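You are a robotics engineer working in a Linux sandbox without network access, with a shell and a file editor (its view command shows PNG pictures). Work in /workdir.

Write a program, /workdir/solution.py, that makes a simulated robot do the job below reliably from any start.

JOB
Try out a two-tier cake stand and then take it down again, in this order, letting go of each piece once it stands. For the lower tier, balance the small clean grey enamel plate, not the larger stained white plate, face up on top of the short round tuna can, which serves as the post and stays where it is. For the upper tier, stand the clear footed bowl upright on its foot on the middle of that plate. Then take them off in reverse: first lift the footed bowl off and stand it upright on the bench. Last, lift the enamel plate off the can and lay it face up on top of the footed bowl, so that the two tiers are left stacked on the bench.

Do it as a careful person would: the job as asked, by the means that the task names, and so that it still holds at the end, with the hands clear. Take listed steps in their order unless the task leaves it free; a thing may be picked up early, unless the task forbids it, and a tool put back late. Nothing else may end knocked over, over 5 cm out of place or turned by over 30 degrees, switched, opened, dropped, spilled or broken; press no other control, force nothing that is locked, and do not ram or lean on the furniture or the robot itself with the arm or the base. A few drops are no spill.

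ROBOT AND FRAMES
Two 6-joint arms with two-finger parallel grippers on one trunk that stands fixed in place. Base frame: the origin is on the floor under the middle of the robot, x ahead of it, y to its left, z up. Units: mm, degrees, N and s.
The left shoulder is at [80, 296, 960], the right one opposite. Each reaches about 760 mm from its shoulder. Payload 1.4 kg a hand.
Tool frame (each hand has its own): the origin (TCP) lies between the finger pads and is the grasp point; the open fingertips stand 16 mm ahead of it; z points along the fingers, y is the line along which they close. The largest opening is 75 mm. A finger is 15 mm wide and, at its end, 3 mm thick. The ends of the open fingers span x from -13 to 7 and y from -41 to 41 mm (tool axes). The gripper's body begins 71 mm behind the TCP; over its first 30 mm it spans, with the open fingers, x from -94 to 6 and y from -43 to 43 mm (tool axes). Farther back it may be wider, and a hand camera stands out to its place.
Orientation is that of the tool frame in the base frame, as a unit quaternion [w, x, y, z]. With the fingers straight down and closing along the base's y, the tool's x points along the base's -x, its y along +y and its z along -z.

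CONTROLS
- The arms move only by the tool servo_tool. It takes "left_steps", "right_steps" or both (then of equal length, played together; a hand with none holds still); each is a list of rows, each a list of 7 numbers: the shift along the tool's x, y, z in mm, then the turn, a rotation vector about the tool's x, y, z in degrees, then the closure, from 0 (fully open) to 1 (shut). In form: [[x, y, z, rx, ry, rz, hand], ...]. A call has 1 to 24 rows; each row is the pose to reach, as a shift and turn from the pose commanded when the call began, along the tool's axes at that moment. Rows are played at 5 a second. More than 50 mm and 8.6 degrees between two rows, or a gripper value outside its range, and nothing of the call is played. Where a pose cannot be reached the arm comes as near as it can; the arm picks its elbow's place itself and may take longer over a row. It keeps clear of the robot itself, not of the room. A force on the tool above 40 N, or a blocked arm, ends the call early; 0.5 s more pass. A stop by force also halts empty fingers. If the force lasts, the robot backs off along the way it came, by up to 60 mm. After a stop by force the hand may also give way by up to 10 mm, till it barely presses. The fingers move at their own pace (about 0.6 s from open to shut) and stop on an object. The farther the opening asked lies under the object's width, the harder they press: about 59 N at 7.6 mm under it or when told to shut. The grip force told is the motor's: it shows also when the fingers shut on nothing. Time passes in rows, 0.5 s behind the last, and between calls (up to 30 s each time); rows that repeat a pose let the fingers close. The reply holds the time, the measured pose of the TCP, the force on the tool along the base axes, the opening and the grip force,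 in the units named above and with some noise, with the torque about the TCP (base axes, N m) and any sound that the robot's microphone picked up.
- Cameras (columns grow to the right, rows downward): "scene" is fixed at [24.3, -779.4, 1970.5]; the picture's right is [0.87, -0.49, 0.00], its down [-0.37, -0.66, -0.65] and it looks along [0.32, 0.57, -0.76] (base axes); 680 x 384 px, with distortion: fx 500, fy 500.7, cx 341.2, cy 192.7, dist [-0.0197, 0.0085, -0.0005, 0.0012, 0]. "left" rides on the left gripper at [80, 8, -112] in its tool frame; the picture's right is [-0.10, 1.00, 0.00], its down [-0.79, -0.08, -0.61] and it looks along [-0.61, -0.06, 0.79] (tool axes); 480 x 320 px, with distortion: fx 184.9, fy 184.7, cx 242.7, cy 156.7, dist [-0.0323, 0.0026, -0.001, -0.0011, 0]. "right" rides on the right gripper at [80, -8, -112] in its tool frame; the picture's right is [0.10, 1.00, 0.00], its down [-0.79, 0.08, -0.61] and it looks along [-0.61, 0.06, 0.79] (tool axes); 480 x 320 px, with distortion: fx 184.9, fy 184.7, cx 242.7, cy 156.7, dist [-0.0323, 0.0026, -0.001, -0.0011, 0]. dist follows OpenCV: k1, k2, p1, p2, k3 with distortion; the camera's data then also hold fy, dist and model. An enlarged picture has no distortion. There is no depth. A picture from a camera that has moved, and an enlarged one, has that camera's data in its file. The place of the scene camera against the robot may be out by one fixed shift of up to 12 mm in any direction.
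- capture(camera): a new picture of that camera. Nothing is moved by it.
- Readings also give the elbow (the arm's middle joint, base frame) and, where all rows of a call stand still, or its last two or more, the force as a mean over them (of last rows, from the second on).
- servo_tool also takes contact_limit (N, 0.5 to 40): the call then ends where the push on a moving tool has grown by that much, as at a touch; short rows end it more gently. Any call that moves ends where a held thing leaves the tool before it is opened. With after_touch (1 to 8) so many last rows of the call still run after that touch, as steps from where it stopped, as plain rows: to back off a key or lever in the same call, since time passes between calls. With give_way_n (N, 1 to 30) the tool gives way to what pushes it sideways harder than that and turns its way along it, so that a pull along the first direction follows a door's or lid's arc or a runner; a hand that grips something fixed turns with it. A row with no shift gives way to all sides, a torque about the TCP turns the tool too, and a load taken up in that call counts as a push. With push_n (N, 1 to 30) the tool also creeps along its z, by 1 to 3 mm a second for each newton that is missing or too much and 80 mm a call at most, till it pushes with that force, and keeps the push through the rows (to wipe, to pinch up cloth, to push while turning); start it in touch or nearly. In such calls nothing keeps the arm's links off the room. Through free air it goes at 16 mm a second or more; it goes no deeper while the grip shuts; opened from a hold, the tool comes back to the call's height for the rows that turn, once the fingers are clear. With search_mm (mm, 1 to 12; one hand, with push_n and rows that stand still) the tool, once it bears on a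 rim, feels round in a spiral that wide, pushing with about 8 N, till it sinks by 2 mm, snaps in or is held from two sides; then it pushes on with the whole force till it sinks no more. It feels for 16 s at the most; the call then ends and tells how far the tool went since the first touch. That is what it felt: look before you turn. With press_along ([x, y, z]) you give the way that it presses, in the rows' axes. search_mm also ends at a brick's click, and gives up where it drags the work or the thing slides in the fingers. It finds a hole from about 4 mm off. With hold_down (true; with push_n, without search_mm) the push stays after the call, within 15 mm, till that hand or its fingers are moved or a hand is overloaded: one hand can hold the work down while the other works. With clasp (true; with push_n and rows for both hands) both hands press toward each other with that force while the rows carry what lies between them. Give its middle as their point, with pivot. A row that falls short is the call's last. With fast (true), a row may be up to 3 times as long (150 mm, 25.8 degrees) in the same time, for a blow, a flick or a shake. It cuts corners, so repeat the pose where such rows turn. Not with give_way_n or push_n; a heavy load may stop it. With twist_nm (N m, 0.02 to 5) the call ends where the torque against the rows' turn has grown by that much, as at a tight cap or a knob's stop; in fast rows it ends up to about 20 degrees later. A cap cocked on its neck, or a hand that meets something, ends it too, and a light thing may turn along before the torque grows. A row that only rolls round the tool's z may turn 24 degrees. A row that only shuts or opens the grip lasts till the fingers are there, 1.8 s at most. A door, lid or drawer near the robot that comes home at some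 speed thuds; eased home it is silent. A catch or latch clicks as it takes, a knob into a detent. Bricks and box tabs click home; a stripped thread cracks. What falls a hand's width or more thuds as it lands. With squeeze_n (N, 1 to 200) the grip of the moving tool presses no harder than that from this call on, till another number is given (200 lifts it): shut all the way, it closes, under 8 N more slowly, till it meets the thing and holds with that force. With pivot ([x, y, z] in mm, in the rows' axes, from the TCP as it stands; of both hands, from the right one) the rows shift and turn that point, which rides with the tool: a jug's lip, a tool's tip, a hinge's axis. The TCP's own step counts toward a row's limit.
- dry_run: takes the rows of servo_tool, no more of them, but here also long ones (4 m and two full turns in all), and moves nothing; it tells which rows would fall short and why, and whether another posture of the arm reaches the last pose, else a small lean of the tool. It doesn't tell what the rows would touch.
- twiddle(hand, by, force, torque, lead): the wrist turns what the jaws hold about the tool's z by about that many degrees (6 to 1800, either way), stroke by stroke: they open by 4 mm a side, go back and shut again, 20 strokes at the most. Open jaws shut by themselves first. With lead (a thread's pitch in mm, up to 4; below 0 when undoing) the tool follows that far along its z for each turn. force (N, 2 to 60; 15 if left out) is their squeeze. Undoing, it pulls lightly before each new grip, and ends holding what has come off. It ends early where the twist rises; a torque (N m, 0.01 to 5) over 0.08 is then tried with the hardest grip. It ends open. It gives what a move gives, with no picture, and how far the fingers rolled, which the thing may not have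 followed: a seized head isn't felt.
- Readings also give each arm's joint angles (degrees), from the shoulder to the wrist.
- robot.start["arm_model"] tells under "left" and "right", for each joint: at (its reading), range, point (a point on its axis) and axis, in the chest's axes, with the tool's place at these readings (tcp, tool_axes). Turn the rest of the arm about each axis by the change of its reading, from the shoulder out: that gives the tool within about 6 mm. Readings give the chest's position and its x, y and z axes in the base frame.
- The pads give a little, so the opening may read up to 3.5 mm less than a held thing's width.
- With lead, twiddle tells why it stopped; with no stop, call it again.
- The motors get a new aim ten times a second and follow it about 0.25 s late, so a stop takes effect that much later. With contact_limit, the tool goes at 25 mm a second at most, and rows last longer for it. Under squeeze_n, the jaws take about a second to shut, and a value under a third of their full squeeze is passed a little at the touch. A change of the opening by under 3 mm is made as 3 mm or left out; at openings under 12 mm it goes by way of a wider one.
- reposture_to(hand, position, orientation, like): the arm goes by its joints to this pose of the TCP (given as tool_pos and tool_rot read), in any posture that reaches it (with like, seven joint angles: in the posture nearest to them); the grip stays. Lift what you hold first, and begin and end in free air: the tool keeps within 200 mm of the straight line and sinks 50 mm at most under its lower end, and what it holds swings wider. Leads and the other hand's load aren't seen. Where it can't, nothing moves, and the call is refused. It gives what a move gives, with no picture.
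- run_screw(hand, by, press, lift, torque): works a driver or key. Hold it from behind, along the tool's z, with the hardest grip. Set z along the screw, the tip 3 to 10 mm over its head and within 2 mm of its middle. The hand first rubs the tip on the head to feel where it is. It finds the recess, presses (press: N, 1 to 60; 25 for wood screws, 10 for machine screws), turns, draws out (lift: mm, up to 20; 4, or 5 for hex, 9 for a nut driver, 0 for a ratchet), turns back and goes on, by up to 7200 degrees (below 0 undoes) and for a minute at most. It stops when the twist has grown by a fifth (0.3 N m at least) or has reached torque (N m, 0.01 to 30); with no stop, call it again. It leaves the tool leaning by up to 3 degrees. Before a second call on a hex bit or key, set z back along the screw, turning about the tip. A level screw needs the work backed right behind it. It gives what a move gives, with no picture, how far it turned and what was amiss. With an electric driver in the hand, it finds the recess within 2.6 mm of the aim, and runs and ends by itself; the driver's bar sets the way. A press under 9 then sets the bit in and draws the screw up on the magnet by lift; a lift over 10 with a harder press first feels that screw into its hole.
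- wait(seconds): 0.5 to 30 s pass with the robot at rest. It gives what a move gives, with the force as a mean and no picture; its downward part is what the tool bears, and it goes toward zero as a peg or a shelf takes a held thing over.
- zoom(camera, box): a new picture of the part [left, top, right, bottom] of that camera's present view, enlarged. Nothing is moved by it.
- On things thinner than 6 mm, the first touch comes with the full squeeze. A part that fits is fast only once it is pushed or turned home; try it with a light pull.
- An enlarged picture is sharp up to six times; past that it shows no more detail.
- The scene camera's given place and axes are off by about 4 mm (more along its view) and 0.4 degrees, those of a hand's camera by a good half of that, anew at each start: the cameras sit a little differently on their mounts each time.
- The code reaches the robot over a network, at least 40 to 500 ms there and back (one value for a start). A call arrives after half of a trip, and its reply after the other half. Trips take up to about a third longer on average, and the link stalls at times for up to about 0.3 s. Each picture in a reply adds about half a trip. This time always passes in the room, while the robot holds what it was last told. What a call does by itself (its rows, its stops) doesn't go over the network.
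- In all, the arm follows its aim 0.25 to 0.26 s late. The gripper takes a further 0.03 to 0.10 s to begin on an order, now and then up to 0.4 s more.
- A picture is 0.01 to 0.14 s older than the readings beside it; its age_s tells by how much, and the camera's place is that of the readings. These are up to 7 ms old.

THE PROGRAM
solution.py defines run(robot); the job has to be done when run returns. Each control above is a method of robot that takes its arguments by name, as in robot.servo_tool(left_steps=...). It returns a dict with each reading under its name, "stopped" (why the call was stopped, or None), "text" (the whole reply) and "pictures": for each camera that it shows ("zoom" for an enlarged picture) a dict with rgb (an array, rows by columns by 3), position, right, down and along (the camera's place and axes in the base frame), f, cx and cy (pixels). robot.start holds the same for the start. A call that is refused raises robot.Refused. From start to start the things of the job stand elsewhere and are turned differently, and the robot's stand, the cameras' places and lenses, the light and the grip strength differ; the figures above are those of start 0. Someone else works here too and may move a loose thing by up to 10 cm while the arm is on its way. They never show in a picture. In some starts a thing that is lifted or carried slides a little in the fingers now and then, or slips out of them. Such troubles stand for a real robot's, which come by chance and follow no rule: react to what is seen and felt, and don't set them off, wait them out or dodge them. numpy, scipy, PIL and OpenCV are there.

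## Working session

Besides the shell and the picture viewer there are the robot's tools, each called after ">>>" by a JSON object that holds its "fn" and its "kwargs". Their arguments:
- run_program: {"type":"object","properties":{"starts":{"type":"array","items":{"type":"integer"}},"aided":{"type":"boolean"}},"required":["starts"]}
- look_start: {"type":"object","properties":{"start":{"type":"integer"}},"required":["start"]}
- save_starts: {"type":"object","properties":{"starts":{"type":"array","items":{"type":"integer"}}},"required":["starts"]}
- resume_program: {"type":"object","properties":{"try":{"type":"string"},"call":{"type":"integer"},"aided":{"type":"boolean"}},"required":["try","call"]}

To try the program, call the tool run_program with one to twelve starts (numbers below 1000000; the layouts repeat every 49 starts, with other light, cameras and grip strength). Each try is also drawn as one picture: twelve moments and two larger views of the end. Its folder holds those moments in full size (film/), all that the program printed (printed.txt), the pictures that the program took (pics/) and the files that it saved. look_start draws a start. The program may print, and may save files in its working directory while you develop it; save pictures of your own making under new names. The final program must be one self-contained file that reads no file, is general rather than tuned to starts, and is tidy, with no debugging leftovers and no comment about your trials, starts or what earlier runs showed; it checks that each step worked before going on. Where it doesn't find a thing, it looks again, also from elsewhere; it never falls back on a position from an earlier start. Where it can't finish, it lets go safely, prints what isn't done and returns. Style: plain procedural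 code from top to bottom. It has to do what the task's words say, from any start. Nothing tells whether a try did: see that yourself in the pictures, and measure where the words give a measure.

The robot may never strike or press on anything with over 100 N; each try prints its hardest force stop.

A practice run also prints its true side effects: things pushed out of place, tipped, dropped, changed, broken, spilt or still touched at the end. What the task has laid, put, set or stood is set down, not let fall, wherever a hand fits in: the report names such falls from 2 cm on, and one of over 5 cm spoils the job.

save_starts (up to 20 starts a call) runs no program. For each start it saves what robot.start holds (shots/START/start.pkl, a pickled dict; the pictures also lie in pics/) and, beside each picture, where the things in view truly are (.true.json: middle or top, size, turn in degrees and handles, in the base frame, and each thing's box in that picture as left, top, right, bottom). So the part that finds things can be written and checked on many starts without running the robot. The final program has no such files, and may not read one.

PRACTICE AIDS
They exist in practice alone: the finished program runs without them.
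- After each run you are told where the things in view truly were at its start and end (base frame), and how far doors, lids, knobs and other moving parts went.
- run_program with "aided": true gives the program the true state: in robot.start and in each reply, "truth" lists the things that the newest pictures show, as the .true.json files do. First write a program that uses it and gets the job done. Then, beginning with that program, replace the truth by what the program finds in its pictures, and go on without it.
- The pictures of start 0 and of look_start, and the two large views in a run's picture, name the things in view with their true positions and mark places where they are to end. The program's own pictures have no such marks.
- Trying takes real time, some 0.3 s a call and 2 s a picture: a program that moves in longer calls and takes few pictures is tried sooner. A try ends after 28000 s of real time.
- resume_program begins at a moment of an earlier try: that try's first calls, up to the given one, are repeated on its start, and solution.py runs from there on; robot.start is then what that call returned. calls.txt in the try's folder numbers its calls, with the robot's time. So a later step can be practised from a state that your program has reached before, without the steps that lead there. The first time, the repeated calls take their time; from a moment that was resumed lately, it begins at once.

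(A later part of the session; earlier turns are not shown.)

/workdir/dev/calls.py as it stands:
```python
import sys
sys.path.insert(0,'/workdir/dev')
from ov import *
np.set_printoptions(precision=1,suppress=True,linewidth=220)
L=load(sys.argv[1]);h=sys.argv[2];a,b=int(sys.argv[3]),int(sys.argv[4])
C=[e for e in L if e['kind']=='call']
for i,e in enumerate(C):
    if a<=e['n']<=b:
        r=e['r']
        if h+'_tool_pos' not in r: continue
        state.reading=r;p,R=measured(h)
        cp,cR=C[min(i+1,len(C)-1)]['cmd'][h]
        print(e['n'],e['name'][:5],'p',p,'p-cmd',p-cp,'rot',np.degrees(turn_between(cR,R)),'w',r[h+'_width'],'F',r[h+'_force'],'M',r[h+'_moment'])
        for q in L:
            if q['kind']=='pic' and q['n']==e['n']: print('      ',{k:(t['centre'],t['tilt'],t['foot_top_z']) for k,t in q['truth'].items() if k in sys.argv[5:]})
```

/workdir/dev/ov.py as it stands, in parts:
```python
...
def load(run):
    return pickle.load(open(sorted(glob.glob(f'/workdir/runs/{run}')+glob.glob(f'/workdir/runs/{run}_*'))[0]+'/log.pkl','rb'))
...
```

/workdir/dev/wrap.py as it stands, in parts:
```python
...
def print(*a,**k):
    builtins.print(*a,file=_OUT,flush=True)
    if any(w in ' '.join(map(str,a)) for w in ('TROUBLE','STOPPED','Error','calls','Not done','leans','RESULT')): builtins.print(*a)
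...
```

```bash
cd /workdir; cat src/e_plan.py; python dev/calls.py 042_start2 left 168 180 bowl plate | cut -c1-220
```

```text
# ---------------------------------------------------------------- planning

def grip_poses(thing, base, grip, bearing, dip=0):
    """Tool poses at a thing that dips away from the hand: pinching its rim, clear of it, and near and far to look.

    The fingers lie along a chord of the bowl's rim; they have to be square to it, or they jam half shut.
    """
    ahead = heading(bearing)
    if thing == "plate":
        rots = [tool_axes(sloped(bearing, grip.slope), grip.side * UP)] * 4
        pinch = PLATE_TOP * UP - 79 * ahead
        clear = pinch - 38 * rots[0][:, 2]
        places = [pinch, clear, clear, pinch - 45 * ahead + 90 * UP]
    else:
        out = bearing + 90 * grip.side
        wall = sloped(out, -82)
        rots = [tool_axes(ahead * np.cos(slope) - wall * np.sin(slope), grip.side * sloped(out, 8))
                for slope in np.radians([grip.slope] * 3 + [max(grip.slope, 42)])]
        half_chord = 11 / np.tan(np.radians(grip.slope)) + 8
        pinch = (87.3 - half_chord ** 2 / 350) * heading(out) + 157 * UP - 18 * wall + (half_chord - 12) * ahead
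        clear = pinch + 48 * wall - 30 * ahead
        places = [pinch, clear, clear - (half_chord + 15) * ahead, clear - (half_chord + 80) * ahead + 10 * UP]
    lean = tilt_onto(UP, sloped(bearing, dip - 90))
    return [(base + lean @ p, lean @ rot) for p, rot in zip(places, rots)]


def carry_height(thing, start, goal):
    """The height of a thing's base at which it clears all that stands along its way."""
    way = np.linspace(start, goal, 20)
    tops = [base[2] + SHAPES[other].height for other, base in standing(thing)
            if min(flat_distance(base, point) for point in way) < SHAPES[other].radius + SHAPES[thing].radius - 15]
    return max([start[2], goal[2], *tops]) + 40


def bearing_merits(hand, thing, base, grip, height, dip=0):
    """For each of BEARINGS, how well the hand can take or leave a thing at a place."""
    poses = []
    for bearing in BEARINGS:
        poses += grip_poses(thing, base, grip, bearing, dip)[:2 if dip else 4]
        poses += grip_poses(thing, np.r_[base[:2], height], grip, bearing, dip)[:1]
    things = [(other, place) for other, place in standing(thing) if flat_distance(place, base) > 60]
    merits = ease(hand, poses, things, (), BENCH - 50).reshape(len(BEARINGS), -1).min(1)
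    if dip:
        merits = np.min([np.roll(merits, steps) for steps in range(-2, 3)], 0)
    return merits - 0.002 * np.abs(BEARINGS - bearing_of(base - arm_root(hand)))


def plan_move(thing, start, goals, dip=0):
    """Choose the hand, grip and bearing for taking a thing so that it can be left at one of some goals, or None."""
    plans = []
    for goal, hand, side, slope in product(goals, SIDE, (1, -1), SHAPES[thing].slopes):
        grip, height = SimpleNamespace(side=side, slope=slope), carry_height(thing, start, goal)
        take, leave = np.meshgrid(bearing_merits(hand, thing, start, grip, height),
                                  bearing_merits(hand, thing, goal, grip, height, dip), indexing="ij")
        merit = np.minimum(take, leave) + 0.2 * (take + leave) - 0.001 * np.abs(BEARINGS[:, None] - BEARINGS)
        if thing == "bowl":
            merit += 0.2 * (BEARINGS[:, None] + 90 * side == state.last_pinch)
        bearings = BEARINGS[list(np.unravel_index(np.argmax(merit), merit.shape))]
        way = zip(np.linspace(np.r_[start[:2], height], np.r_[goal[:2], height], 6), np.linspace(*bearings, 6))
        poses = [grip_poses(thing, base, grip, bearing)[0] for base, bearing in way]
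        worst = ease(hand, poses, [], (), BENCH - 50).min()
        if min(worst, np.minimum(take, leave).max()) > -0.15:
            merit = merit.max() + 0.2 * worst - 0.02 * (SHAPES[thing].slopes[0] - slope) - abs(goal[1]) / 1500
            plans.append(SimpleNamespace(merit=merit, hand=hand, grip=grip, bearing=bearings[0],
                                         thing=thing, start=start, goal=goal, dip=dip, troubles=0))
    return max(plans, key=lambda plan: plan.merit, default=None)


def free_spots(thing):
    """Places on the front of the bench, where the things were found, that are clear of the other two."""
    spots = [np.array([state.row, y, BENCH]) for y in range(-360, 361, 30)]
    for other, place in standing(thing):
        apart = SHAPES[thing].radius + SHAPES[other].radius + 33
        spots = [spot for spot in spots if flat_distance(spot, place) > apart]
    if not spots:
        raise Trouble(f"there is no room on the bench for the {thing}")
    return spots


def plan_to_bench(thing):
    """A plan for standing a thing on a free spot, with the hand that holds it if one does."""
    plan, spots = state.held, free_spots(thing)
    if not plan:
        return plan_move(thing, state.place[thing], spots)
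    merits = [min(bearing_merits(plan.hand, thing, spot, plan.grip, BENCH + 60).max(), 0.4)
              - flat_distance(spot, state.place[thing]) / 1000 for spot in spots]
    plan.goal, plan.dip = spots[np.argmax(merits)], 0
    return plan


def plan_relay(thing, goal, dip):
    """The merit of the best way to a goal by way of a free spot, and the plan for its first half."""
    onward = [plan_move(thing, spot, [goal], dip) for spot in free_spots(thing)]
    relays = [(plan_move(thing, state.place[thing], [plan.start]), plan) for plan in onward if plan]
    merits = [(min(first.merit, second.merit), first) for first, second in relays if first]
    return max(merits, key=lambda pair: pair[0], default=(-np.inf, None))


def aimed_pose(hand, target, bearing, slope, distance, roll, aside):
    """The tool pose whose camera sees a target from a direction, in the part of the picture free of fingers."""
    ray = sloped(bearing, slope)
    rot = turn(np.radians(roll) * ray) @ tool_axes(ray, heading(bearing + 90)) @ turn(np.radians([aside, 0, 0]))
    rot = rot @ turn(np.radians([0, 14, 0]))
    return target - distance * ray - rot @ camera_mount(hand)[0], rot


def plan_watch(plan):
    """A pose, not yet tried in this step, from which the other hand's camera sees a thing come down on its support."""
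    hand, high = OTHER[plan.hand], plan.hover
    target = plan.goal + SHAPES[plan.thing].height / 2 * UP
    work = [state.command[plan.hand], *grip_poses(plan.thing, plan.goal, plan.grip, plan.bearing, plan.dip)[1::-1]]
    busy = [balls_of(plan.hand, pose) for pose in work]
    views = np.array([(bearing, slope, distance, roll, aside) for bearing in range(-120, 121, 15)
                      for slope in (22, 29, 36, 43) for distance in (300, 360, 430, 500)
                      for roll in (-80, -40, 0, 40, 80) for aside in (-22, 0, 22)], float)
    poses = [aimed_pose(hand, target, *view) for view in views]
    rays = np.array([sloped(*view[:2]) for view in views])
    blockers = [(ball, radius + 45) for ball, radius in zip(busy[-1], BALL_RADII) if flat_distance(ball, target) > 120]
    if "bowl" not in (plan.thing, plan.support):
        blockers.append((state.place["bowl"] + 100 * UP, 120))
    free = np.ones(len(views))
    for middle, radius in blockers:
        along = np.clip(rays @ (target - middle), 0, views[:, 2])
        free = np.minimum(free, (np.linalg.norm(target - along[:, None] * rays - middle, axis=1) - radius) / 60)
    points = np.vstack([hull_points(plan.thing, high), hull_points(plan.thing, plan.goal),
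                        hull_points(plan.support, state.place[plan.support])])
    p_now, rot_now = measured(hand)
    framed = in_sight(view_from(hand), np.array([p_now + (points - p) @ rot @ rot_now.T for p, rot in poses])).mean(1)
    eases = ease(hand, poses, standing(), busy)
    merits = (np.minimum(2 * eases, 1.2) + 0.6 * free + 1.5 * framed
              - np.abs(views[:, 1:4] - [29, 0, 0]) @ [0.02, 0.003, 0.001])
    eyes = target - views[:, 2:3] * rays
    for eye in state.watched_from:
        merits -= 0.6 * (np.linalg.norm(eyes - eye, axis=1) < 70)
    if plan.thing == "plate":
        to_eye = unit(eyes - high - 10 * UP)
        merits += 6 * np.minimum(np.minimum(to_eye[:, 2], to_eye @ sloped(plan.bearing, plan.dip - 90)) - 0.3, 0)
    best = np.argmax(np.where(eases > 0, merits, -np.inf))
    if eases[best] <= 0:
        raise Trouble(f"the {hand} hand has nowhere to watch from")
    state.watched_from.append(eyes[best])
    return poses[best]


169 servo p [ 460.5   88.9 1128.3] p-cmd [-2.8  1.2 -4.8] rot [-0.1  0.4  0.1] w 44.9 F [-2.8, 1.9, -2.8] M [-0.01, 0.06, 0.07]
170 servo p [ 465.6   85.7 1137.6] p-cmd [-0.9  1.3 -0.8] rot [-0.2 -0.3  0.2] w 44.9 F [-2.2, 2.1, -2.7] M [-0.09, -0.02, 0.05]
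171 servo p [ 495.7   78.5 1092.5] p-cmd [-0.9  0.6  4.3] rot [-0.2 -0.2  0. ] w 44.9 F [-1.3, 0.1, 1.0] M [0.01, 0.06, 0.03]
172 servo p [ 495.7   78.8 1087.5] p-cmd [-1.   0.3  4.4] rot [-0.2 -0.1 -0.2] w 44.9 F [0.0, -1.0, 1.9] M [0.04, 0.03, 0.04]
173 servo p [ 495.5   79.2 1084.7] p-cmd [-1.2  0.7  1.6] rot [-0.2  0.1 -0.1] w 8.5 F [-1.8, 0.5, 0.3] M [0.04, 0.01, 0.08]
174 servo p [ 493.1   80.2 1153.4] p-cmd [ -3.6   1.7 -12.1] rot [ 0.5  2.2 -0.2] w 7.8 F [-4.2, 1.3, -5.0] M [-0.11, -0.04, -0.01]
175 servo p [ 493.5   80.  1166.5] p-cmd [ -3.2   1.5 -12.1] rot [ 0.5  2.2 -0.2] w 7.8 F [-4.7, 3.0, -5.1] M [-0.14, 0.0, 0.01]
176 servo p [ 462.9  -35.4 1180.1] p-cmd [0. 0. 0.] rot [0. 0. 0.] w 0.0 F [0.3, -0.6, 0.8] M [0.12, 0.06, 0.06]
177 servo p [ 462.9  -35.2 1180.1] p-cmd [-0.   0.2  0. ] rot [ 0.  -0.   0.2] w 45.6 F [0.2, 0.4, -0.5] M [-0.01, 0.0, -0.03]
178 servo p [ 432.3  -30.2 1230. ] p-cmd [-0.1  1.2  2.4] rot [-0.4 -0.5 -0.2] w 45.6 F [-1.7, 3.8, -5.0] M [-0.03, -0.1, -0.03]
179 servo p [ 430.2  -28.  1263.8] p-cmd [-1.1  2.3  3.6] rot [-0.2 -0.4 -0.1] w 45.6 F [-1.8, 1.6, -2.3] M [-0.01, -0.02, -0.02]
180 servo p [ 244.2  431.9 1174.1] p-cmd [1.5 2.5 3.5] rot [ 0.5 -0.4  0.4] w 7.1 F [2.3, -0.2, 1.9] M [0.02, -0.01, 0.08]
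```

```bash
cd /workdir; ls runs/042_start2 runs/042_start2/film | head -40; cat runs/042_start2/calls.txt | sed -n 170,180p | cut -c1-200; cat src/d_see.py
```

```text
runs/042_start2:
calls.txt
film
film.png
log.pkl
pics
printed.txt
solution.py
trace.txt

runs/042_start2/film:
00_0s.png
01_45s.png
02_97s.png
03_157s.png
04_220s.png
05_316s.png
06_492s.png
07_677s.png
08_839s.png
09_984s.png
10_1221s.png
11_1425s.png
170 350.5 s servo_tool
171 353.0 s servo_tool
172 354.1 s servo_tool
173 355.6 s servo_tool
174 358.4 s servo_tool
175 359.7 s servo_tool
176 362.3 s servo_tool
177 364.0 s servo_tool
178 366.5 s servo_tool
179 368.1 s servo_tool
180 373.6 s servo_tool
# ---------------------------------------------------------------- seeing

def project(picture, points):
    local = (points - picture["position"]) @ np.array([picture["right"], picture["down"], picture["along"]]).T
    depth = np.maximum(local[..., 2], 1.0)
    x, y = local[..., 0] / depth, local[..., 1] / depth
    if "dist" in picture:
        k1, k2, p1, p2, _ = picture["dist"]
        r2 = np.minimum(x * x + y * y, 4)
        scale = 1 + r2 * (k1 + r2 * k2)
        x, y = x * scale + 2 * p1 * x * y + p2 * (r2 + 2 * x * x), y * scale + p1 * (r2 + 2 * y * y) + 2 * p2 * x * y
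    return picture["cx"] + picture["f"] * x, picture["cy"] + picture.get("fy", picture["f"]) * y


def hide(picture, points):
    """Mark the pixels that something opaque with these corners covers."""
    corners = cv2.convexHull(np.column_stack(project(picture, points)).astype(np.int32))
    cv2.fillConvexPoly(picture["hidden"], corners, 1)
    cv2.polylines(picture["hidden"], [corners], True, 1, 7)


def hide_own_hand(picture, hand, size):
    p, rot = measured(hand)
    finger = [(8, -1, 17), (8, 4, 17), (-14, -1, 17), (-14, 4, 17), (8, -1, -68), (8, 21, -55), (8, 21, -68),
              (-90, -1, -60), (-90, 21, -60)]
    parts = [[(x, y, z) for x in (7, -94) for y in (43, -43) for z in (-68, -100)]]
    parts += [[(x, side * (opening(hand) / 2 + y), z) for x, y, z in finger] for side in (1, -1)]
    picture["hidden"] = np.pad(np.zeros(np.subtract(size, 6), np.uint8), 3, constant_values=1)
    for part in parts:
        hide(picture, p + np.array(part) @ rot.T)


def view_from(hand):
    """The data of a hand's camera where it is now, without a picture."""
    p, rot = measured(hand)
    place, axes = camera_mount(hand)
    view = dict(state.lens[hand], position=p + rot @ place, **dict(zip(("right", "down", "along"), axes @ rot.T)))
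    hide_own_hand(view, hand, (320, 480))
    return view


def in_sight(picture, points):
    """Which points the picture can show."""
    u, v = project(picture, points)
    rows, columns = picture["hidden"].shape
    return picture["hidden"][np.clip(v, 0, rows - 1).astype(int), np.clip(u, 0, columns - 1).astype(int)] == 0


def edge_maps(rgb, hidden):
    """Edge strength (0 to 1) for each edge direction, against the local contrast, at three sharpnesses."""
    image = np.log(rgb.astype(np.float32) + 25)
    y, x = np.mgrid[-7:8, -7:8].astype(np.float32)
    strength = []
    for a in np.arange(EDGE_DIRECTIONS) * np.pi / EDGE_DIRECTIONS:
        along, across = x * np.cos(a) + y * np.sin(a), y * np.cos(a) - x * np.sin(a)
        kernel = across * np.exp(-across ** 2 / 1.62 - along ** 2 / 18)
        strength.append(np.sqrt((cv2.filter2D(image, -1, kernel / np.abs(kernel).sum()) ** 2).mean(2)))
    strength = np.array(strength)
    usual = cv2.GaussianBlur(strength.mean(0), (0, 0), 3) + 2 * np.percentile(strength, 25) + 0.0005
    edges = np.maximum(strength - 0.7 * np.roll(strength, EDGE_DIRECTIONS // 2, 0), 0) / usual
    edges = np.tanh((edges / 2) ** 2).astype(np.float32)
    edges[:, hidden > 0] = 0.15
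    maps = [np.array([cv2.GaussianBlur(e, (0, 0), 0.6) for e in edges])]
    edges = np.maximum(edges, 0.8 * np.maximum(np.roll(edges, 1, 0), np.roll(edges, -1, 0)))
    for radius in (1, 3):
        disc = cv2.getStructuringElement(cv2.MORPH_ELLIPSE, (2 * radius + 1, 2 * radius + 1))
        maps.append(np.array([cv2.GaussianBlur(cv2.dilate(e, disc), (0, 0), 0.4 + 0.5 * radius) for e in edges]))
    return maps


def take_picture(hand, around=None):
    """A picture from a hand's camera, enlarged around some points if they are given."""
    if around is None:
        picture = take_readings(state.robot.capture(camera=hand))["pictures"][hand]
    else:
        view = view_from(hand)
        u, v = project(view, around)
        u, v = np.clip(u, 0, 480), np.clip(v, 0, 320)
        finest = 2 * 80 * view["f"] / (PIXELS_PER_MM * np.linalg.norm(around.mean(0) - view["position"]))
        half = int(np.clip(max(np.ptp(u) / 3, np.ptp(v) / 2, finest), 28, 160)) // 2
        u = int(np.clip((u.min() + u.max()) / 2, 3 * half, 480 - 3 * half))
        v = int(np.clip((v.min() + v.max()) / 2, 2 * half, 320 - 2 * half))
        reply = state.robot.zoom(camera=hand, box=[u - 3 * half, v - 2 * half, u + 3 * half, v + 2 * half])
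        picture = take_readings(reply)["pictures"]["zoom"]
    picture = {key: np.array(value) if isinstance(value, list) else value for key, value in picture.items()}
    hide_own_hand(picture, hand, picture["rgb"].shape[:2])
    return dict(picture, hand=hand, edges=edge_maps(picture["rgb"], picture["hidden"]))


def hull_points(thing, base, axis=UP, margin=0):
    """Points on a cylinder around a thing."""
    shape = SHAPES[thing]
    ring = [(shape.radius + margin) * heading(bearing) for bearing in range(0, 360, 30)]
    points = [point + z * UP for z in (-margin, shape.height + margin) for point in ring]
    return base + np.array(points) @ tilt_onto(UP, axis).T


def outline(thing, bases, axes, eye):
    """Points and tangents of a thing's edges as seen from the eye, for many poses at once."""
    shape = SHAPES[thing]
    high = ((eye - bases) * axes).sum(1, keepdims=True)
    toward = eye - bases - high * axes
    far = np.linalg.norm(toward, axis=1, keepdims=True)
    parts = []
    for radius, z, roundness, first, last, count in shape.rings:
        t = np.radians(first + (last - first) * (np.arange(count) + 0.5) / count)
        t = np.r_[t, -t] + 0 * far
        out, up = far * np.cos(t) - radius, high - z
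        graze = np.arctan2(up, out) - np.arccos(np.clip(abs(roundness) / np.hypot(out, up), 0, 1)) * np.sign(roundness)
        r = radius + abs(roundness) * np.cos(graze)
        parts.append((r * np.cos(t), r * np.sin(t), z + abs(roundness) * np.sin(graze), -np.sin(t), np.cos(t), 0 * t))
    for r0, z0, r1, z1 in shape.flanks:
        z, flare = np.arange(z0 + 2, z1, 4), (r1 - r0) / (z1 - z0)
        r = r0 + flare * (z - z0)
        graze = np.arccos(np.clip((r + flare * (high - z)) / far, -1, 1))
        for t in (graze, -graze):
            parts.append((r * np.cos(t), r * np.sin(t), z + 0 * t, flare * np.cos(t), flare * np.sin(t), 1 + 0 * t))
    values = np.stack([np.concatenate(column, 1) for column in zip(*parts)], -1)
    frame = np.stack([toward / far, np.cross(axes, toward / far), axes], 1)
    return bases[:, None] + values[..., :3] @ frame, values[..., 3:] @ frame


def outline_pixels(picture, thing, bases, axes):
    """Column, row and edge direction of each outline point, for many poses at once."""
    points, tangents = outline(thing, bases, axes, picture["position"])
    (u, v), (u_next, v_next) = project(picture, points), project(picture, points + 0.5 * tangents)
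    direction = np.round(np.arctan2(v_next - v, u_next - u) * EDGE_DIRECTIONS / np.pi).astype(int) % EDGE_DIRECTIONS
    rows, columns = picture["hidden"].shape
    return np.clip(u, 0, columns - 1.001), np.clip(v, 0, rows - 1.001), direction


def edge_support(picture, thing, bases, axes, blur):
    """For each pose and outline point, how much of an edge the picture has there."""
    u, v, direction = outline_pixels(picture, thing, bases, axes)
    rows, columns = picture["hidden"].shape
    index = (direction * rows + v.astype(int)) * columns + u.astype(int)
    u, v, edges = u % 1, v % 1, picture["edges"][blur].ravel()
    return ((edges[index] * (1 - u) + edges[index + 1] * u) * (1 - v)
            + (edges[index + columns] * (1 - u) + edges[index + columns + 1] * u) * v)


def best_slides(picture, thing, bases, axes, counts, reach):
    """For each pose, the slide in the picture (in units of reach pixels) that puts its outline best on edges."""
    stride = int(np.ceil(reach / 15))
    pad = stride * int(np.ceil(reach / stride))
    edges = np.pad(picture["edges"][2], ((0, 0), (pad, pad), (pad, pad)), constant_values=0.15)
    windows = sliding_window_view(edges, (2 * pad + 1, 2 * pad + 1), (1, 2))[..., ::stride, ::stride]
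    slides = np.mgrid[-pad:pad + 1:stride, -pad:pad + 1:stride].reshape(2, -1).T[:, ::-1] / reach
    pixels = np.round(outline_pixels(picture, thing, bases, axes)).astype(int)[..., counts]
    return slides[[windows[direction, v, u].sum(0).argmax() for u, v, direction in np.swapaxes(pixels, 0, 1)]]


def visible(picture, thing, base, axis):
    """Which points of a thing's outline the picture can show."""
    return in_sight(picture, outline(thing, base[None], axis[None], picture["position"])[0][0])


def fit(picture, thing, base, axis, spread, tilt, height=None):
    """The pose near a guess (spread in mm, tilt in degrees) whose outline lies best on the edges.

    The camera leans more than its readings tell, so the thing's own axis has to show which way is up.
    """
    random = np.random.default_rng(0)
    middle, slant = 0.6 * SHAPES[thing].height, state.axis[thing] - UP
    ray = base + middle * axis - picture["position"]
    depth = np.dot(ray, picture["along"])
    moves = spread * np.array([picture["right"], picture["down"], unit(ray)])
    leans = tilt_onto(UP, axis)[:, :2].T * np.radians(tilt)
    counts = visible(picture, thing, base, axis) | (spread > 6)

    def poses(x):
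        axes = unit(axis + x[:, 3:] @ leans)
        return base + x[:, :3] @ moves + middle * (axis - axes), axes

    def heights(bases, axes):
        return picture["position"][2] + ((bases - picture["position"]) * unit(axes - slant)).sum(1)

    def score(x, blur):
        bases, axes = poses(x)
        support = edge_support(picture, thing, bases, axes, blur) @ counts / max(counts.sum(), 25)
        off = 0 if height is None else (heights(bases, axes) - height) / 6.5
        return support - 0.008 * ((x ** 2).sum(1) + 3 * np.log1p(off ** 2 / 3))

    reach = 2.5 * spread * picture["f"] / max(depth, 60)
    trials = random.normal(size=(int(np.clip(reach * SHAPES[thing].radius / 8, 100, 600)), 5)) * [0, 0, 1, 1, 1]
    trials[:, :2] = 2.5 * best_slides(picture, thing, *poses(trials), counts, reach)
    seeds, results = [], []
    for x in trials[np.argsort(-score(trials, 2))]:
        if len(seeds) < 5 and all(np.linalg.norm(x - seed) > 0.7 for seed in seeds):
            seeds.append(x)
    for mean in seeds:
        cover = np.diag([0.1, 0.1, 0.25, 0.25, 0.25]) ** 2
        for blur in [2] * 2 + [1] * 6 + [0] * 8:
            trials = np.vstack([mean, random.multivariate_normal(mean, cover, 150)])
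            best = trials[np.argsort(-score(trials, blur))[:20]]
            cover = 0.3 * cover + 0.7 * (best - mean).T @ (best - mean) / len(best)
            mean = best.mean(0)
        results.append(mean)
    results = np.array(results)
    bases, axes = poses(results[[np.argmax(score(results, 0))]])
    seen = visible(picture, thing, bases[0], axes[0])
    least = (0.6 if spread > 6 else 0.25) * len(seen)
    support = edge_support(picture, thing, bases, axes, 0)[0] @ seen / max(seen.sum(), least)
    return SimpleNamespace(thing=thing, hand=picture["hand"], eye=picture["position"], base=bases[0], axis=axes[0],
                           up=unit(axes[0] - slant), height=heights(bases, axes)[0], share=seen.mean(), score=support)


def at_height(seen, height):
    """Whether a seen thing can stand at a height; a hand that leans more than it reads is also farther off."""
    return abs(seen.height - height) < 16 + 2.2 * angle_between(seen.up, UP)


def look(hand, thing, base, axis, spread, height):
    """Enlarge the place where a thing should stand and fit it there; None if it is not seen."""
    picture = take_picture(hand, hull_points(thing, base, axis, 10 + 0.8 * spread))
    seen = fit(picture, thing, base, axis, spread, spread / 4, height)
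    behind_glass = state.held and thing == "plate"
    return seen if seen.score > SHAPES[thing].sure - 0.06 * bool(behind_glass) and at_height(seen, height) else None


def likely_places(picture, thing, middle, extent):
    """The best bases and axes for a thing that stands around a place, for any pitch of the camera."""
    eye = picture["position"]
    rays = np.mgrid[-extent[0]:extent[0]:8, -extent[1]:extent[1]:8, :1].reshape(3, -1).T + middle - eye
    rays = rays[np.linalg.norm(rays[:, :2], axis=1) < 620]
    if not len(rays):
        return []
    pitches = turn(np.radians(np.linspace(-7.5, 7.5, 7))[:, None] * heading(bearing_of(picture["along"]) + 90))
    poses = np.concatenate([np.stack([eye + rays @ m.T, m @ state.axis[thing] + 0 * rays], 1) for m in pitches])
    parts = np.array_split(poses, len(poses) // 2000 + 1)
    scores = np.concatenate([edge_support(picture, thing, part[:, 0], part[:, 1], 2).mean(1) for part in parts])
    found = []
    for base, axis in poses[np.argsort(-scores)[:2000]]:
        if len(found) < 6 and all(np.linalg.norm(base - other) > 40 for other, _ in found):
            found.append((base, axis))
    return found


def search(hand, thing, middle, extent=(130, 130)):
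    """Find a thing that stands in a level ellipse around a place, rather near its middle, and note where it is."""
    def merit(seen):
        off = np.linalg.norm((true_place(seen, height) - middle)[:2] / extent) if seen else 1
        return seen.score - 0.15 * off ** 2 if off < 1 and at_height(seen, height) else 0

    picture, height, best = take_picture(hand), middle[2], None
    guesses = [fit(picture, thing, *pose, 18, 4.5, height) for pose in likely_places(picture, thing, middle, extent)]
    guesses = [(guess.base, guess.axis) for guess in sorted(filter(merit, guesses), key=merit, reverse=True)]
    for base, axis in guesses[:3] + [(middle, state.axis[thing])]:
        best = max(best, look(hand, thing, base, axis, 20, height), key=merit)
        if merit(best) > 1.2 * SHAPES[thing].sure:
            break
    if best:
        state.place[thing] = true_place(best, height)
    return best


def true_place(seen, height):
    """Where a seen thing stands, with the camera's error in pitch taken out by its known height."""
    ray = seen.base - seen.eye
    far = np.sqrt(max(np.dot(ray, ray) - (height - seen.eye[2]) ** 2, 0))
    return np.r_[(seen.eye + far * heading(bearing_of(ray)))[:2], height]


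def watch(thing, below, offset, axis=UP, spread=8):
    """Offset and axis of a thing from its support, near a guess, by the camera that has seen the support."""
    lean = tilt_onto(UP, below.axis)
    base, axis = below.base + lean @ offset, lean @ axis
    around = [hull_points(below.thing, below.base, below.axis, 8), hull_points(thing, base, axis, 1.5 * spread)]
    picture = take_picture(below.hand, np.vstack(around))
    above = fit(picture, thing, base, axis, spread, min(spread / 2, 4.5 if thing == "plate" else 7))
    if above.score < SHAPES[thing].sure:
        raise Trouble(f"the {thing} is not to be seen over the {below.thing}")
    if thing == "plate":
        hide(picture, np.vstack([hull_points("plate", above.base, above.axis)[12:], above.base - 22 * above.axis]))
    again = fit(picture, below.thing, below.base, below.axis, 3, 0.7)
    if again.share > 0.4 and again.score < 0.7 * SHAPES[below.thing].sure:
        raise Trouble(f"the {below.thing} is not where it was")
    return lean.T @ (above.base - below.base), lean.T @ above.axis
```

View /workdir/runs/042_start2/film.png

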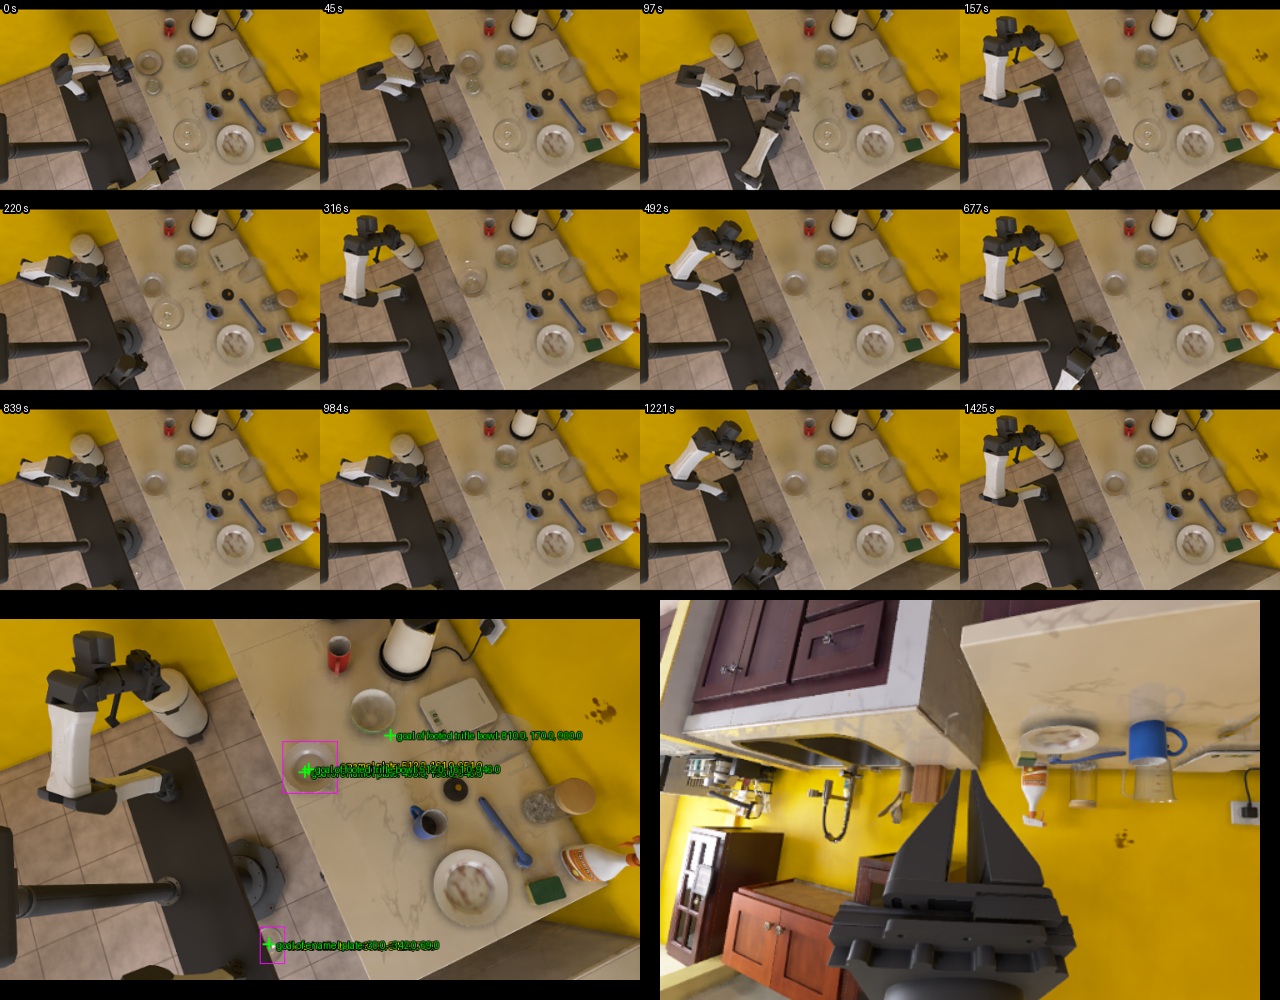

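```bash
cd /workdir; cat dev/wrap.py | head -120; grep -h "left the tool" runs/0{3,4}*/trace.txt | grep STOPPED | wc -l; grep -l "left the tool" runs/0{3,4}*/trace.txt
```

```text
# ======================= DEV WRAPPER
import pickle, traceback, time as _time, builtins
_OUT=open('trace.txt','w')
def print(*a,**k):
    builtins.print(*a,file=_OUT,flush=True)
    if any(w in ' '.join(map(str,a)) for w in ('TROUBLE','STOPPED','Error','calls','Not done','leans','RESULT')): builtins.print(*a)
LOG=[]; TRUTH={}
NAMES={'enamel plate':'plate','can of tuna':'can','footed trifle bowl':'bowl'}
np.set_printoptions(precision=1,suppress=True,linewidth=220)
class _Spy:
    def __init__(s,r): s._r=r; s.start=r.start; s.Refused=r.Refused; s.n=0;s.t0=0; s.note(r.start)
    def note(s,rep):
        s.fresh={NAMES[t['name']]:t for t in rep.get('truth',[]) or [] if t['name'] in NAMES}; TRUTH.update(s.fresh); s.time=rep.get('time')
    def __getattr__(s,k):
        f=getattr(s._r,k)
        def g(**kw):
            rep=f(**kw); s.n+=1; s.note(rep)
            LOG.append(dict(kind='call',n=s.n,name=k,r={a:b for a,b in rep.items() if a not in('pictures','text','truth')},cmd=dict(getattr(state,'command',{})),closure=dict(getattr(state,'closure',{}))))
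            if rep.get('stopped'): print('   [%d] STOPPED'%s.n,rep['stopped'])
            if 'sound' in rep and rep['sound']: print('   [%d] sound'%s.n,rep['sound'])
            return rep
        return g
_take_picture=take_picture
def take_picture(hand,*a,**k):
    p=_take_picture(hand,*a,**k); p['n']=state.robot.n
    LOG.append(dict(kind='pic',n=p['n'],hand=hand,pic={a:b for a,b in p.items() if a not in('edges','hidden')},truth=dict(state.robot.fresh),reading=dict(state.reading),stage=list(STAGE)))
    return p
_fit=fit
def fit(picture,thing,*a,**k):
    s=_fit(picture,thing,*a,**k)
    LOG.append(dict(kind='fit',n=picture['n'],thing=thing,base=s.base,axis=s.axis,score=s.score,args=a))
    return s
STAGE=[]
def _tr(n):
    t=TRUTH.get(n)
    return '' if not t else '%s c%s t%s z%s'%(n,np.array(t['centre']),t['tilt'],t['foot_top_z'][0])
def _trace(name,show):
    f=globals().get(name)
    if f is None: return
    def g(*a,**k):
        STAGE.append(name)
        try:
            out=f(*a,**k)
        except Trouble as e:
            if not getattr(e,'told',0): e.told=1; print('[%d] TROUBLE in'%state.robot.n,'/'.join(STAGE),':',e)
            raise
        finally: STAGE.pop()
        t=show(out,*a,**k)
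        if t: print('[%d]'%state.robot.n,name,t)
        return out
    globals()[name]=g
def _rel(a,b,o):
    if a in state.robot.fresh and b in TRUTH:
        A,B=TRUTH[a],TRUTH[b]; true=np.subtract(A['centre'],B['centre'])+SHAPES[b].height/2*UP-SHAPES[a].height/2*o[1]
        return 'TRUE %s tilt %s err %s'%(true.round(),A['tilt'],(o[0]-true).round())+(' bowlyaw %d'%B['yaw'] if b=='bowl' else '')
    return ''
def _lastfits(k): return ' '.join('%s %.2f'%(e['thing'],e['score']) for e in [e for e in LOG if e['kind']=='fit'][-k:])
_trace('locate',lambda o,t,*a:'%s %s%s | %s | %s'%(t,state.place[t],' h%.0f %.2f'%(o.height,o.score),_lastfits(1),_tr(t)))
_trace('sight',lambda o,h,t,*a:'%s %s %s lean %.1f h %.0f| %.2f | %s'%(h,t,state.place[t],angle_between(o.axis,UP),o.height,o.score,_tr(t)))
_take=take
def take(o):
    if not state.held: print('[%d]'%state.robot.n,'plan_move','%s %s side %d slope %d bearing %s merit %.2f'%(o.thing,o.hand,o.grip.side,o.grip.slope,o.bearing,o.merit))
    _take(o)
def _view(o,p):
    h=OTHER[p.hand];d=p.goal+SHAPES[p.thing].height/2*UP-o[0]-o[1]@camera_mount(h)[0]
    return '%s bearing %.0f slope %.0f dist %.0f'%(h,bearing_of(d),90-angle_between(-unit(d),UP),np.linalg.norm(d))
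_trace('plan_watch',_view)
_trace('take',lambda o,p:'w %.1f'%opening(p.hand))
_trace('carry',lambda o,p,*a:'w %.1f bearing %.0f'%(opening(p.hand),p.bearing)+_peek())
_trace('watch',lambda o,t,b,*a,**k:'%s tilt %.1f | %s | %s'%(o[0],angle_between(o[1],UP),_lastfits(2),_rel(t,b.thing,o)))
_trace('look_again',lambda o,p,*a:'%.2f lean %.1f h %.0f'%(o.score,angle_between(o.axis,UP),o.height))
def _peek():
    if 'bowl_on_bench' not in STAGE or 'truth' not in state.robot.start: return ''
    state.robot.capture(camera='scene'); return ' held %s | %s'%(held_base(state.held),_tr('bowl'))
_trace('lower_till_it_rests',lambda o,h,*a:'z %.1f cmd %.1f'%(measured(h)[0][2],state.command[h][0][2])+_peek())
def _depth(o,p,*a): print('DEPTH',(o[0]+PLATE_TOP*o[1])[2],p.bearing)
_trace('wedge',_depth)
for _n in ('let_go','plate_on_can','bowl_on_plate','bowl_on_bench','plate_on_bowl','align','travel','recover','survey','press_level'): _trace(_n,lambda *a,**k:None)
_run=run
def run(robot):
    try: _run(_Spy(robot))
    except Exception: print(traceback.format_exc() if not isinstance(__import__('sys').exc_info()[1],Trouble) else '')
    finally:
        print('calls',state.robot.n,'time',state.robot.time,'cpu %.0f'%_time.process_time())
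        pickle.dump(LOG,open('log.pkl','wb'))
3
runs/035_start10/trace.txt
runs/040_start27/trace.txt
runs/042_start2/trace.txt
```

```bash
cd /workdir; for r in runs/03[5-9]_* runs/04*; do grep -E "plan_move bowl|take w|carry w|left the tool; the commanded pose is now the measured one$" $r/trace.txt | grep -v TROUBLE | awk -v r=$r '/plan_move bowl/{s=$8; b=1; next} /take w/{if(b){t=$4}; next} /carry w/{if(b){print s, t, $4, r}; b=0} /STOPPED/{print s,t,"SLIP",r; b=0}'; done | sort -n | awk '{a[$1]=a[$1] " " $2 ">" $3} END{for(k in a) print k":"a[k]}'
```

```text
22: 10.0>10.0 10.0>10.0 10.0>2.0 10.1>10.1 6.8>6.5 7.0>6.0 7.0>7.0 7.0>7.0 7.1>7.1 7.3>SLIP 7.6>4.1 7.7>7.7 7.7>7.7 7.8>7.5 7.9>7.7 8.1>7.2 8.1>7.9 8.2>SLIP 8.5>8.1 8.5>SLIP 8.6>8.4 8.8>8.8 9.0>8.8 9.2>7.3 9.2>9.0 9.4>9.2 9.5>9.2 9.5>9.5 9.6>9.3 9.7>8.7
30: 5.4>5.2 5.5>2.3 5.5>3.7 5.6>5.6 5.8>5.3 6.1>4.5 6.1>5.7 6.1>6.0 6.2>6.2 6.2>6.2 6.3>6.3 6.4>6.2 6.4>6.4 6.5>6.5 6.6>5.6 6.6>6.5 6.6>6.6 6.6>6.6 6.6>6.6 6.6>6.6 6.8>4.5 6.8>6.6 6.8>6.8 6.8>6.8 7.0>4.9 7.0>7.0 7.0>7.0 7.2>7.2 7.2>7.2 7.4>6.5 7.4>7.3 7.8>7.8 7.9>5.9 8.0>7.6
40: 3.4>3.4 3.5>2.9 4.0>4.0 4.3>4.3 4.8>4.8 5.0>5.0 5.3>5.3 5.4>5.4 5.5>4.3 5.5>5.5 5.6>4.8 5.6>5.6 5.8>5.8 5.9>5.9 5.9>5.9 6.0>6.0 6.1>6.1 6.2>6.2 6.2>6.2 6.4>6.4 6.5>6.5 6.6>5.2 6.7>6.7
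50: 2.4>2.4 2.5>2.5 2.6>2.6 2.6>2.6 2.6>2.6 3.4>3.4 3.6>3.6 3.6>3.6 3.8>3.8 3.8>3.8 4.0>3.4 4.4>4.4 4.7>4.7 5.2>4.7 5.2>5.2 5.3>5.3 5.6>5.2 5.6>5.6
```

```bash
cd /workdir; grep -h "carry w.*held" runs/03[5-9]_*/trace.txt runs/04*/trace.txt | sed -e 's/  */ /g' | cut -c1-140 | head -70
```

```text
[187] carry w 4.5 bearing 0 held [482.5 299.3 998.4] | bowl c[ 511. 295. 1056.] t3 z972.0
[170] carry w 9.2 bearing -10 held [486.4 211.4 998.4] | bowl c[ 500. 209. 1061.] t6 z970.0
[136] carry w 3.6 bearing 0 held [ 435.3 -324.7 1006.1] | bowl c[ 430. -319. 1075.] t2 z993.0
[180] carry w 9.0 bearing 0 held [ 484.8 301.7 1000.4] | bowl c[ 488. 301. 1087.] t1 z1007.0
[163] carry w 7.7 bearing -25 held [480.6 -79. 995.6] | bowl c[ 489. -84. 1057.] t5 z971.0
[136] carry w 8.1 bearing -10 held [ 489.4 212.9 1039.5] | bowl c[ 499. 208. 1103.] t8 z1012.0
[128] carry w 6.5 bearing 15 held [ 444. 79.8 1020.7] | bowl c[ 451. 89. 1095.] t5 z1006.0
[168] carry w 7.2 bearing -20 held [ 485.8 -78.5 1021. ] | bowl c[ 491. -90. 1100.] t4 z1015.0
[225] carry w 6.5 bearing -50 held [ 482.5 -53.4 1026.6] | bowl c[ 480. -64. 1099.] t3 z1015.0
[164] carry w 8.4 bearing -20 held [ 481.5 -79.6 1017.9] | bowl c[ 493. -83. 1075.] t5 z987.0
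[126] carry w 4.3 bearing -5 held [ 456.6 -362.3 1024. ] | bowl c[ 474. -346. 1073.] t4 z986.0
[126] carry w 5.9 bearing 15 held [ 474.6 -184. 1021.1] | bowl c[ 499. -170. 1088.] t4 z1003.0
[123] carry w 5.6 bearing 10 held [ 464.4 -244.9 1024. ] | bowl c[ 468. -242. 1116.] t2 z1034.0
[133] carry w 5.7 bearing 10 held [ 456.6 -243. 1025.9] | bowl c[ 465. -238. 1102.] t3 z1018.0
[117] carry w 4.8 bearing 10 held [ 441.7 -243.7 1020.9] | bowl c[ 452. -239. 1114.] t1 z1033.0
[162] carry w 8.8 bearing -20 held [ 481.9 -79. 1018.3] | bowl c[ 492. -83. 1076.] t6 z988.0
[168] carry w 9.3 bearing -15 held [ 482.4 -50.4 1019.5] | bowl c[ 496. -50. 1082.] t4 z996.0
[137] carry w 5.9 bearing 10 held [ 448.4 -245. 1025.8] | bowl c[ 446. -243. 1107.] t6 z1018.0
[114] carry w 6.8 bearing 65 held [ 459.1 52.8 1025.1] | bowl c[ 475. 55. 1082.] t5 z994.0
[128] carry w 7.8 bearing 15 held [ 489.3 -212.4 1024.3] | bowl c[ 499. -208. 1102.] t2 z1019.0
[119] carry w 6.8 bearing 15 held [ 479.1 -213.8 1023.1] | bowl c[ 483. -211. 1110.] t2 z1027.0
[125] carry w 5.4 bearing 15 held [ 450.1 -214.5 1028.3] | bowl c[ 456. -208. 1105.] t3 z1020.0
[128] carry w 4.9 bearing 5 held [ 488.1 -272.4 1023.7] | bowl c[ 513. -263. 1085.] t1 z1003.0
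[162] carry w 5.6 bearing 5 held [ 483.1 -242.8 1031.7] | bowl c[ 481. -249. 1113.] t2 z1030.0
[121] carry w 5.9 bearing 0 held [ 450.9 -303.7 1022.5] | bowl c[ 455. -303. 1107.] t2 z1025.0
[129] carry w 7.5 bearing 15 held [ 488.6 -211.9 1036.2] | bowl c[ 491. -209. 1117.] t3 z1032.0
[129] carry w 6.0 bearing 15 held [ 487.3 -214.5 1034.8] | bowl c[ 497. -211. 1111.] t6 z1022.0
[140] carry w 6.5 bearing 5 held [ 443.9 -274.3 1020.1] | bowl c[ 448. -276. 1112.] t5 z1025.0
[123] carry w 6.2 bearing 10 held [ 484.7 -243. 1023. ] | bowl c[ 484. -246. 1106.] t4 z1020.0
[148] carry w 7.3 bearing 15 held [ 488.1 -212.8 1031.8] | bowl c[ 495. -213. 1128.] t3 z1045.0
[157] carry w 4.3 bearing 0 held [ 484.5 -303.7 1025.3] | bowl c[ 493. -303. 1108.] t3 z1024.0
[130] carry w 6.7 bearing 5 held [ 483.6 330.5 1026.8] | bowl c[ 484. 335. 1119.] t3 z1036.0
[119] carry w 3.8 bearing -15 held [ 466.7 -273. 1022.1] | bowl c[ 477. -270. 1097.] t2 z1014.0
[128] carry w 5.2 bearing 0 held [ 486.3 -300.8 1021.7] | bowl c[ 494. -302. 1089.] t4 z1003.0
[117] carry w 5.2 bearing -10 held [ 444.7 -303.7 1027.3] | bowl c[ 449. -290. 1091.] t6 z1000.0
[118] carry w 7.6 bearing 5 held [ 460.8 -274.2 1025.8] | bowl c[ 468. -272. 1106.] t4 z1019.0
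[122] carry w 4.0 bearing 5 held [ 467.2 -273.5 1026.4] | bowl c[ 467. -267. 1096.] t4 z1011.0
[126] carry w 5.5 bearing 0 held [ 478.5 302.6 1026.1] | bowl c[ 485. 296. 1094.] t5 z1008.0
[125] carry w 3.7 bearing 15 held [ 472.1 -212.2 1017.6] | bowl c[ 483. -206. 1085.] t3 z1002.0
[127] carry w 7.0 bearing 15 held [ 430.7 -213.2 1026.2] | bowl c[ 446. -205. 1097.] t3 z1014.0
[120] carry w 6.4 bearing 10 held [ 481.7 -244.1 1020.9] | bowl c[ 484. -244. 1114.] t4 z1029.0
[164] carry w 6.2 bearing -5 held [ 487.4 271.8 1020.7] | bowl c[ 494. 274. 1104.] t4 z1017.0
[125] carry w 6.6 bearing 5 held [ 483.2 -274.9 1022. ] | bowl c[ 495. -269. 1086.] t3 z1002.0
```

```bash
cd /workdir; cat > dev/wser.py <<'E'
import pickle,sys,glob,re,numpy as np
for r in sorted(glob.glob('runs/03[5-9]_*')+glob.glob('runs/04*')+glob.glob('runs/05*')):
    if len(sys.argv)>1 and not any(a in r for a in sys.argv[1:]): continue
    try: L=[e for e in pickle.load(open(r+'/log.pkl','rb')) if e['kind']=='call']
    except Exception: continue
    tr=open(r+'/trace.txt').read().split('\n')
    plan=None
    for l in tr:
        m=re.match(r'\[(\d+)\] plan_move (\w+) (\w+) side (\S+) slope (\d+)',l)
        if m: plan=m.groups()
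        m=re.match(r'\[(\d+)\] take w',l)
        if m and plan and plan[1]=='bowl':
            n=int(m.group(1)); h=plan[2]; ser=[]
            for e in L:
                if e['n']>=n:
                    if e['closure'][h]<1: break
                    if h+'_width' in e['r']: ser.append((e['r']['time'],e['r'][h+'_width']))
            if ser and ser[0][1]-min(w for t,w in ser)>1.0:
                out=[];last=None
                for t,w in ser:
                    if last is None or abs(w-last)>0.15: out.append('%.0fs:%.1f'%(t-ser[0][0],w)); last=w
                print(r[5:],'sl',plan[4],' '.join(out),'end %.0fs'%(ser[-1][0]-ser[0][0]))
            plan=None
E
python dev/wser.py
```

```text
035_start10 sl 22 0s:8.2 9s:0.0 end 9s
035_start10 sl 30 0s:6.1 2s:4.5 end 22s
035_start23 sl 22 0s:10.0 4s:2.0 211s:2.2 end 220s
039_start13 sl 40 0s:5.5 7s:4.3 end 18s
039_start14 sl 30 0s:7.9 3s:5.9 end 29s
039_start15 sl 40 0s:6.6 4s:5.2 end 43s
040_start25 sl 30 0s:7.0 2s:4.9 end 24s
040_start27 sl 22 0s:7.3 2s:0.0 end 2s
040_start27 sl 30 0s:6.6 30s:5.6 33s:5.3 end 48s
041_start29 sl 30 0s:6.1 12s:4.8 13s:4.6 end 26s
041_start33 sl 22 0s:7.6 4s:4.1 end 60s
041_start33 sl 22 0s:9.2 3s:8.6 16s:7.3 end 43s
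041_start38 sl 30 0s:6.8 3s:4.6 end 31s
042_start2 sl 22 0s:8.5 3s:7.8 7s:0.0 end 7s
042_start42 sl 22 0s:9.7 3s:8.7 22s:8.5 end 29s
042_start43 sl 30 0s:5.5 9s:3.7 end 25s
042_start48 sl 30 0s:5.5 3s:2.3 end 27s
```

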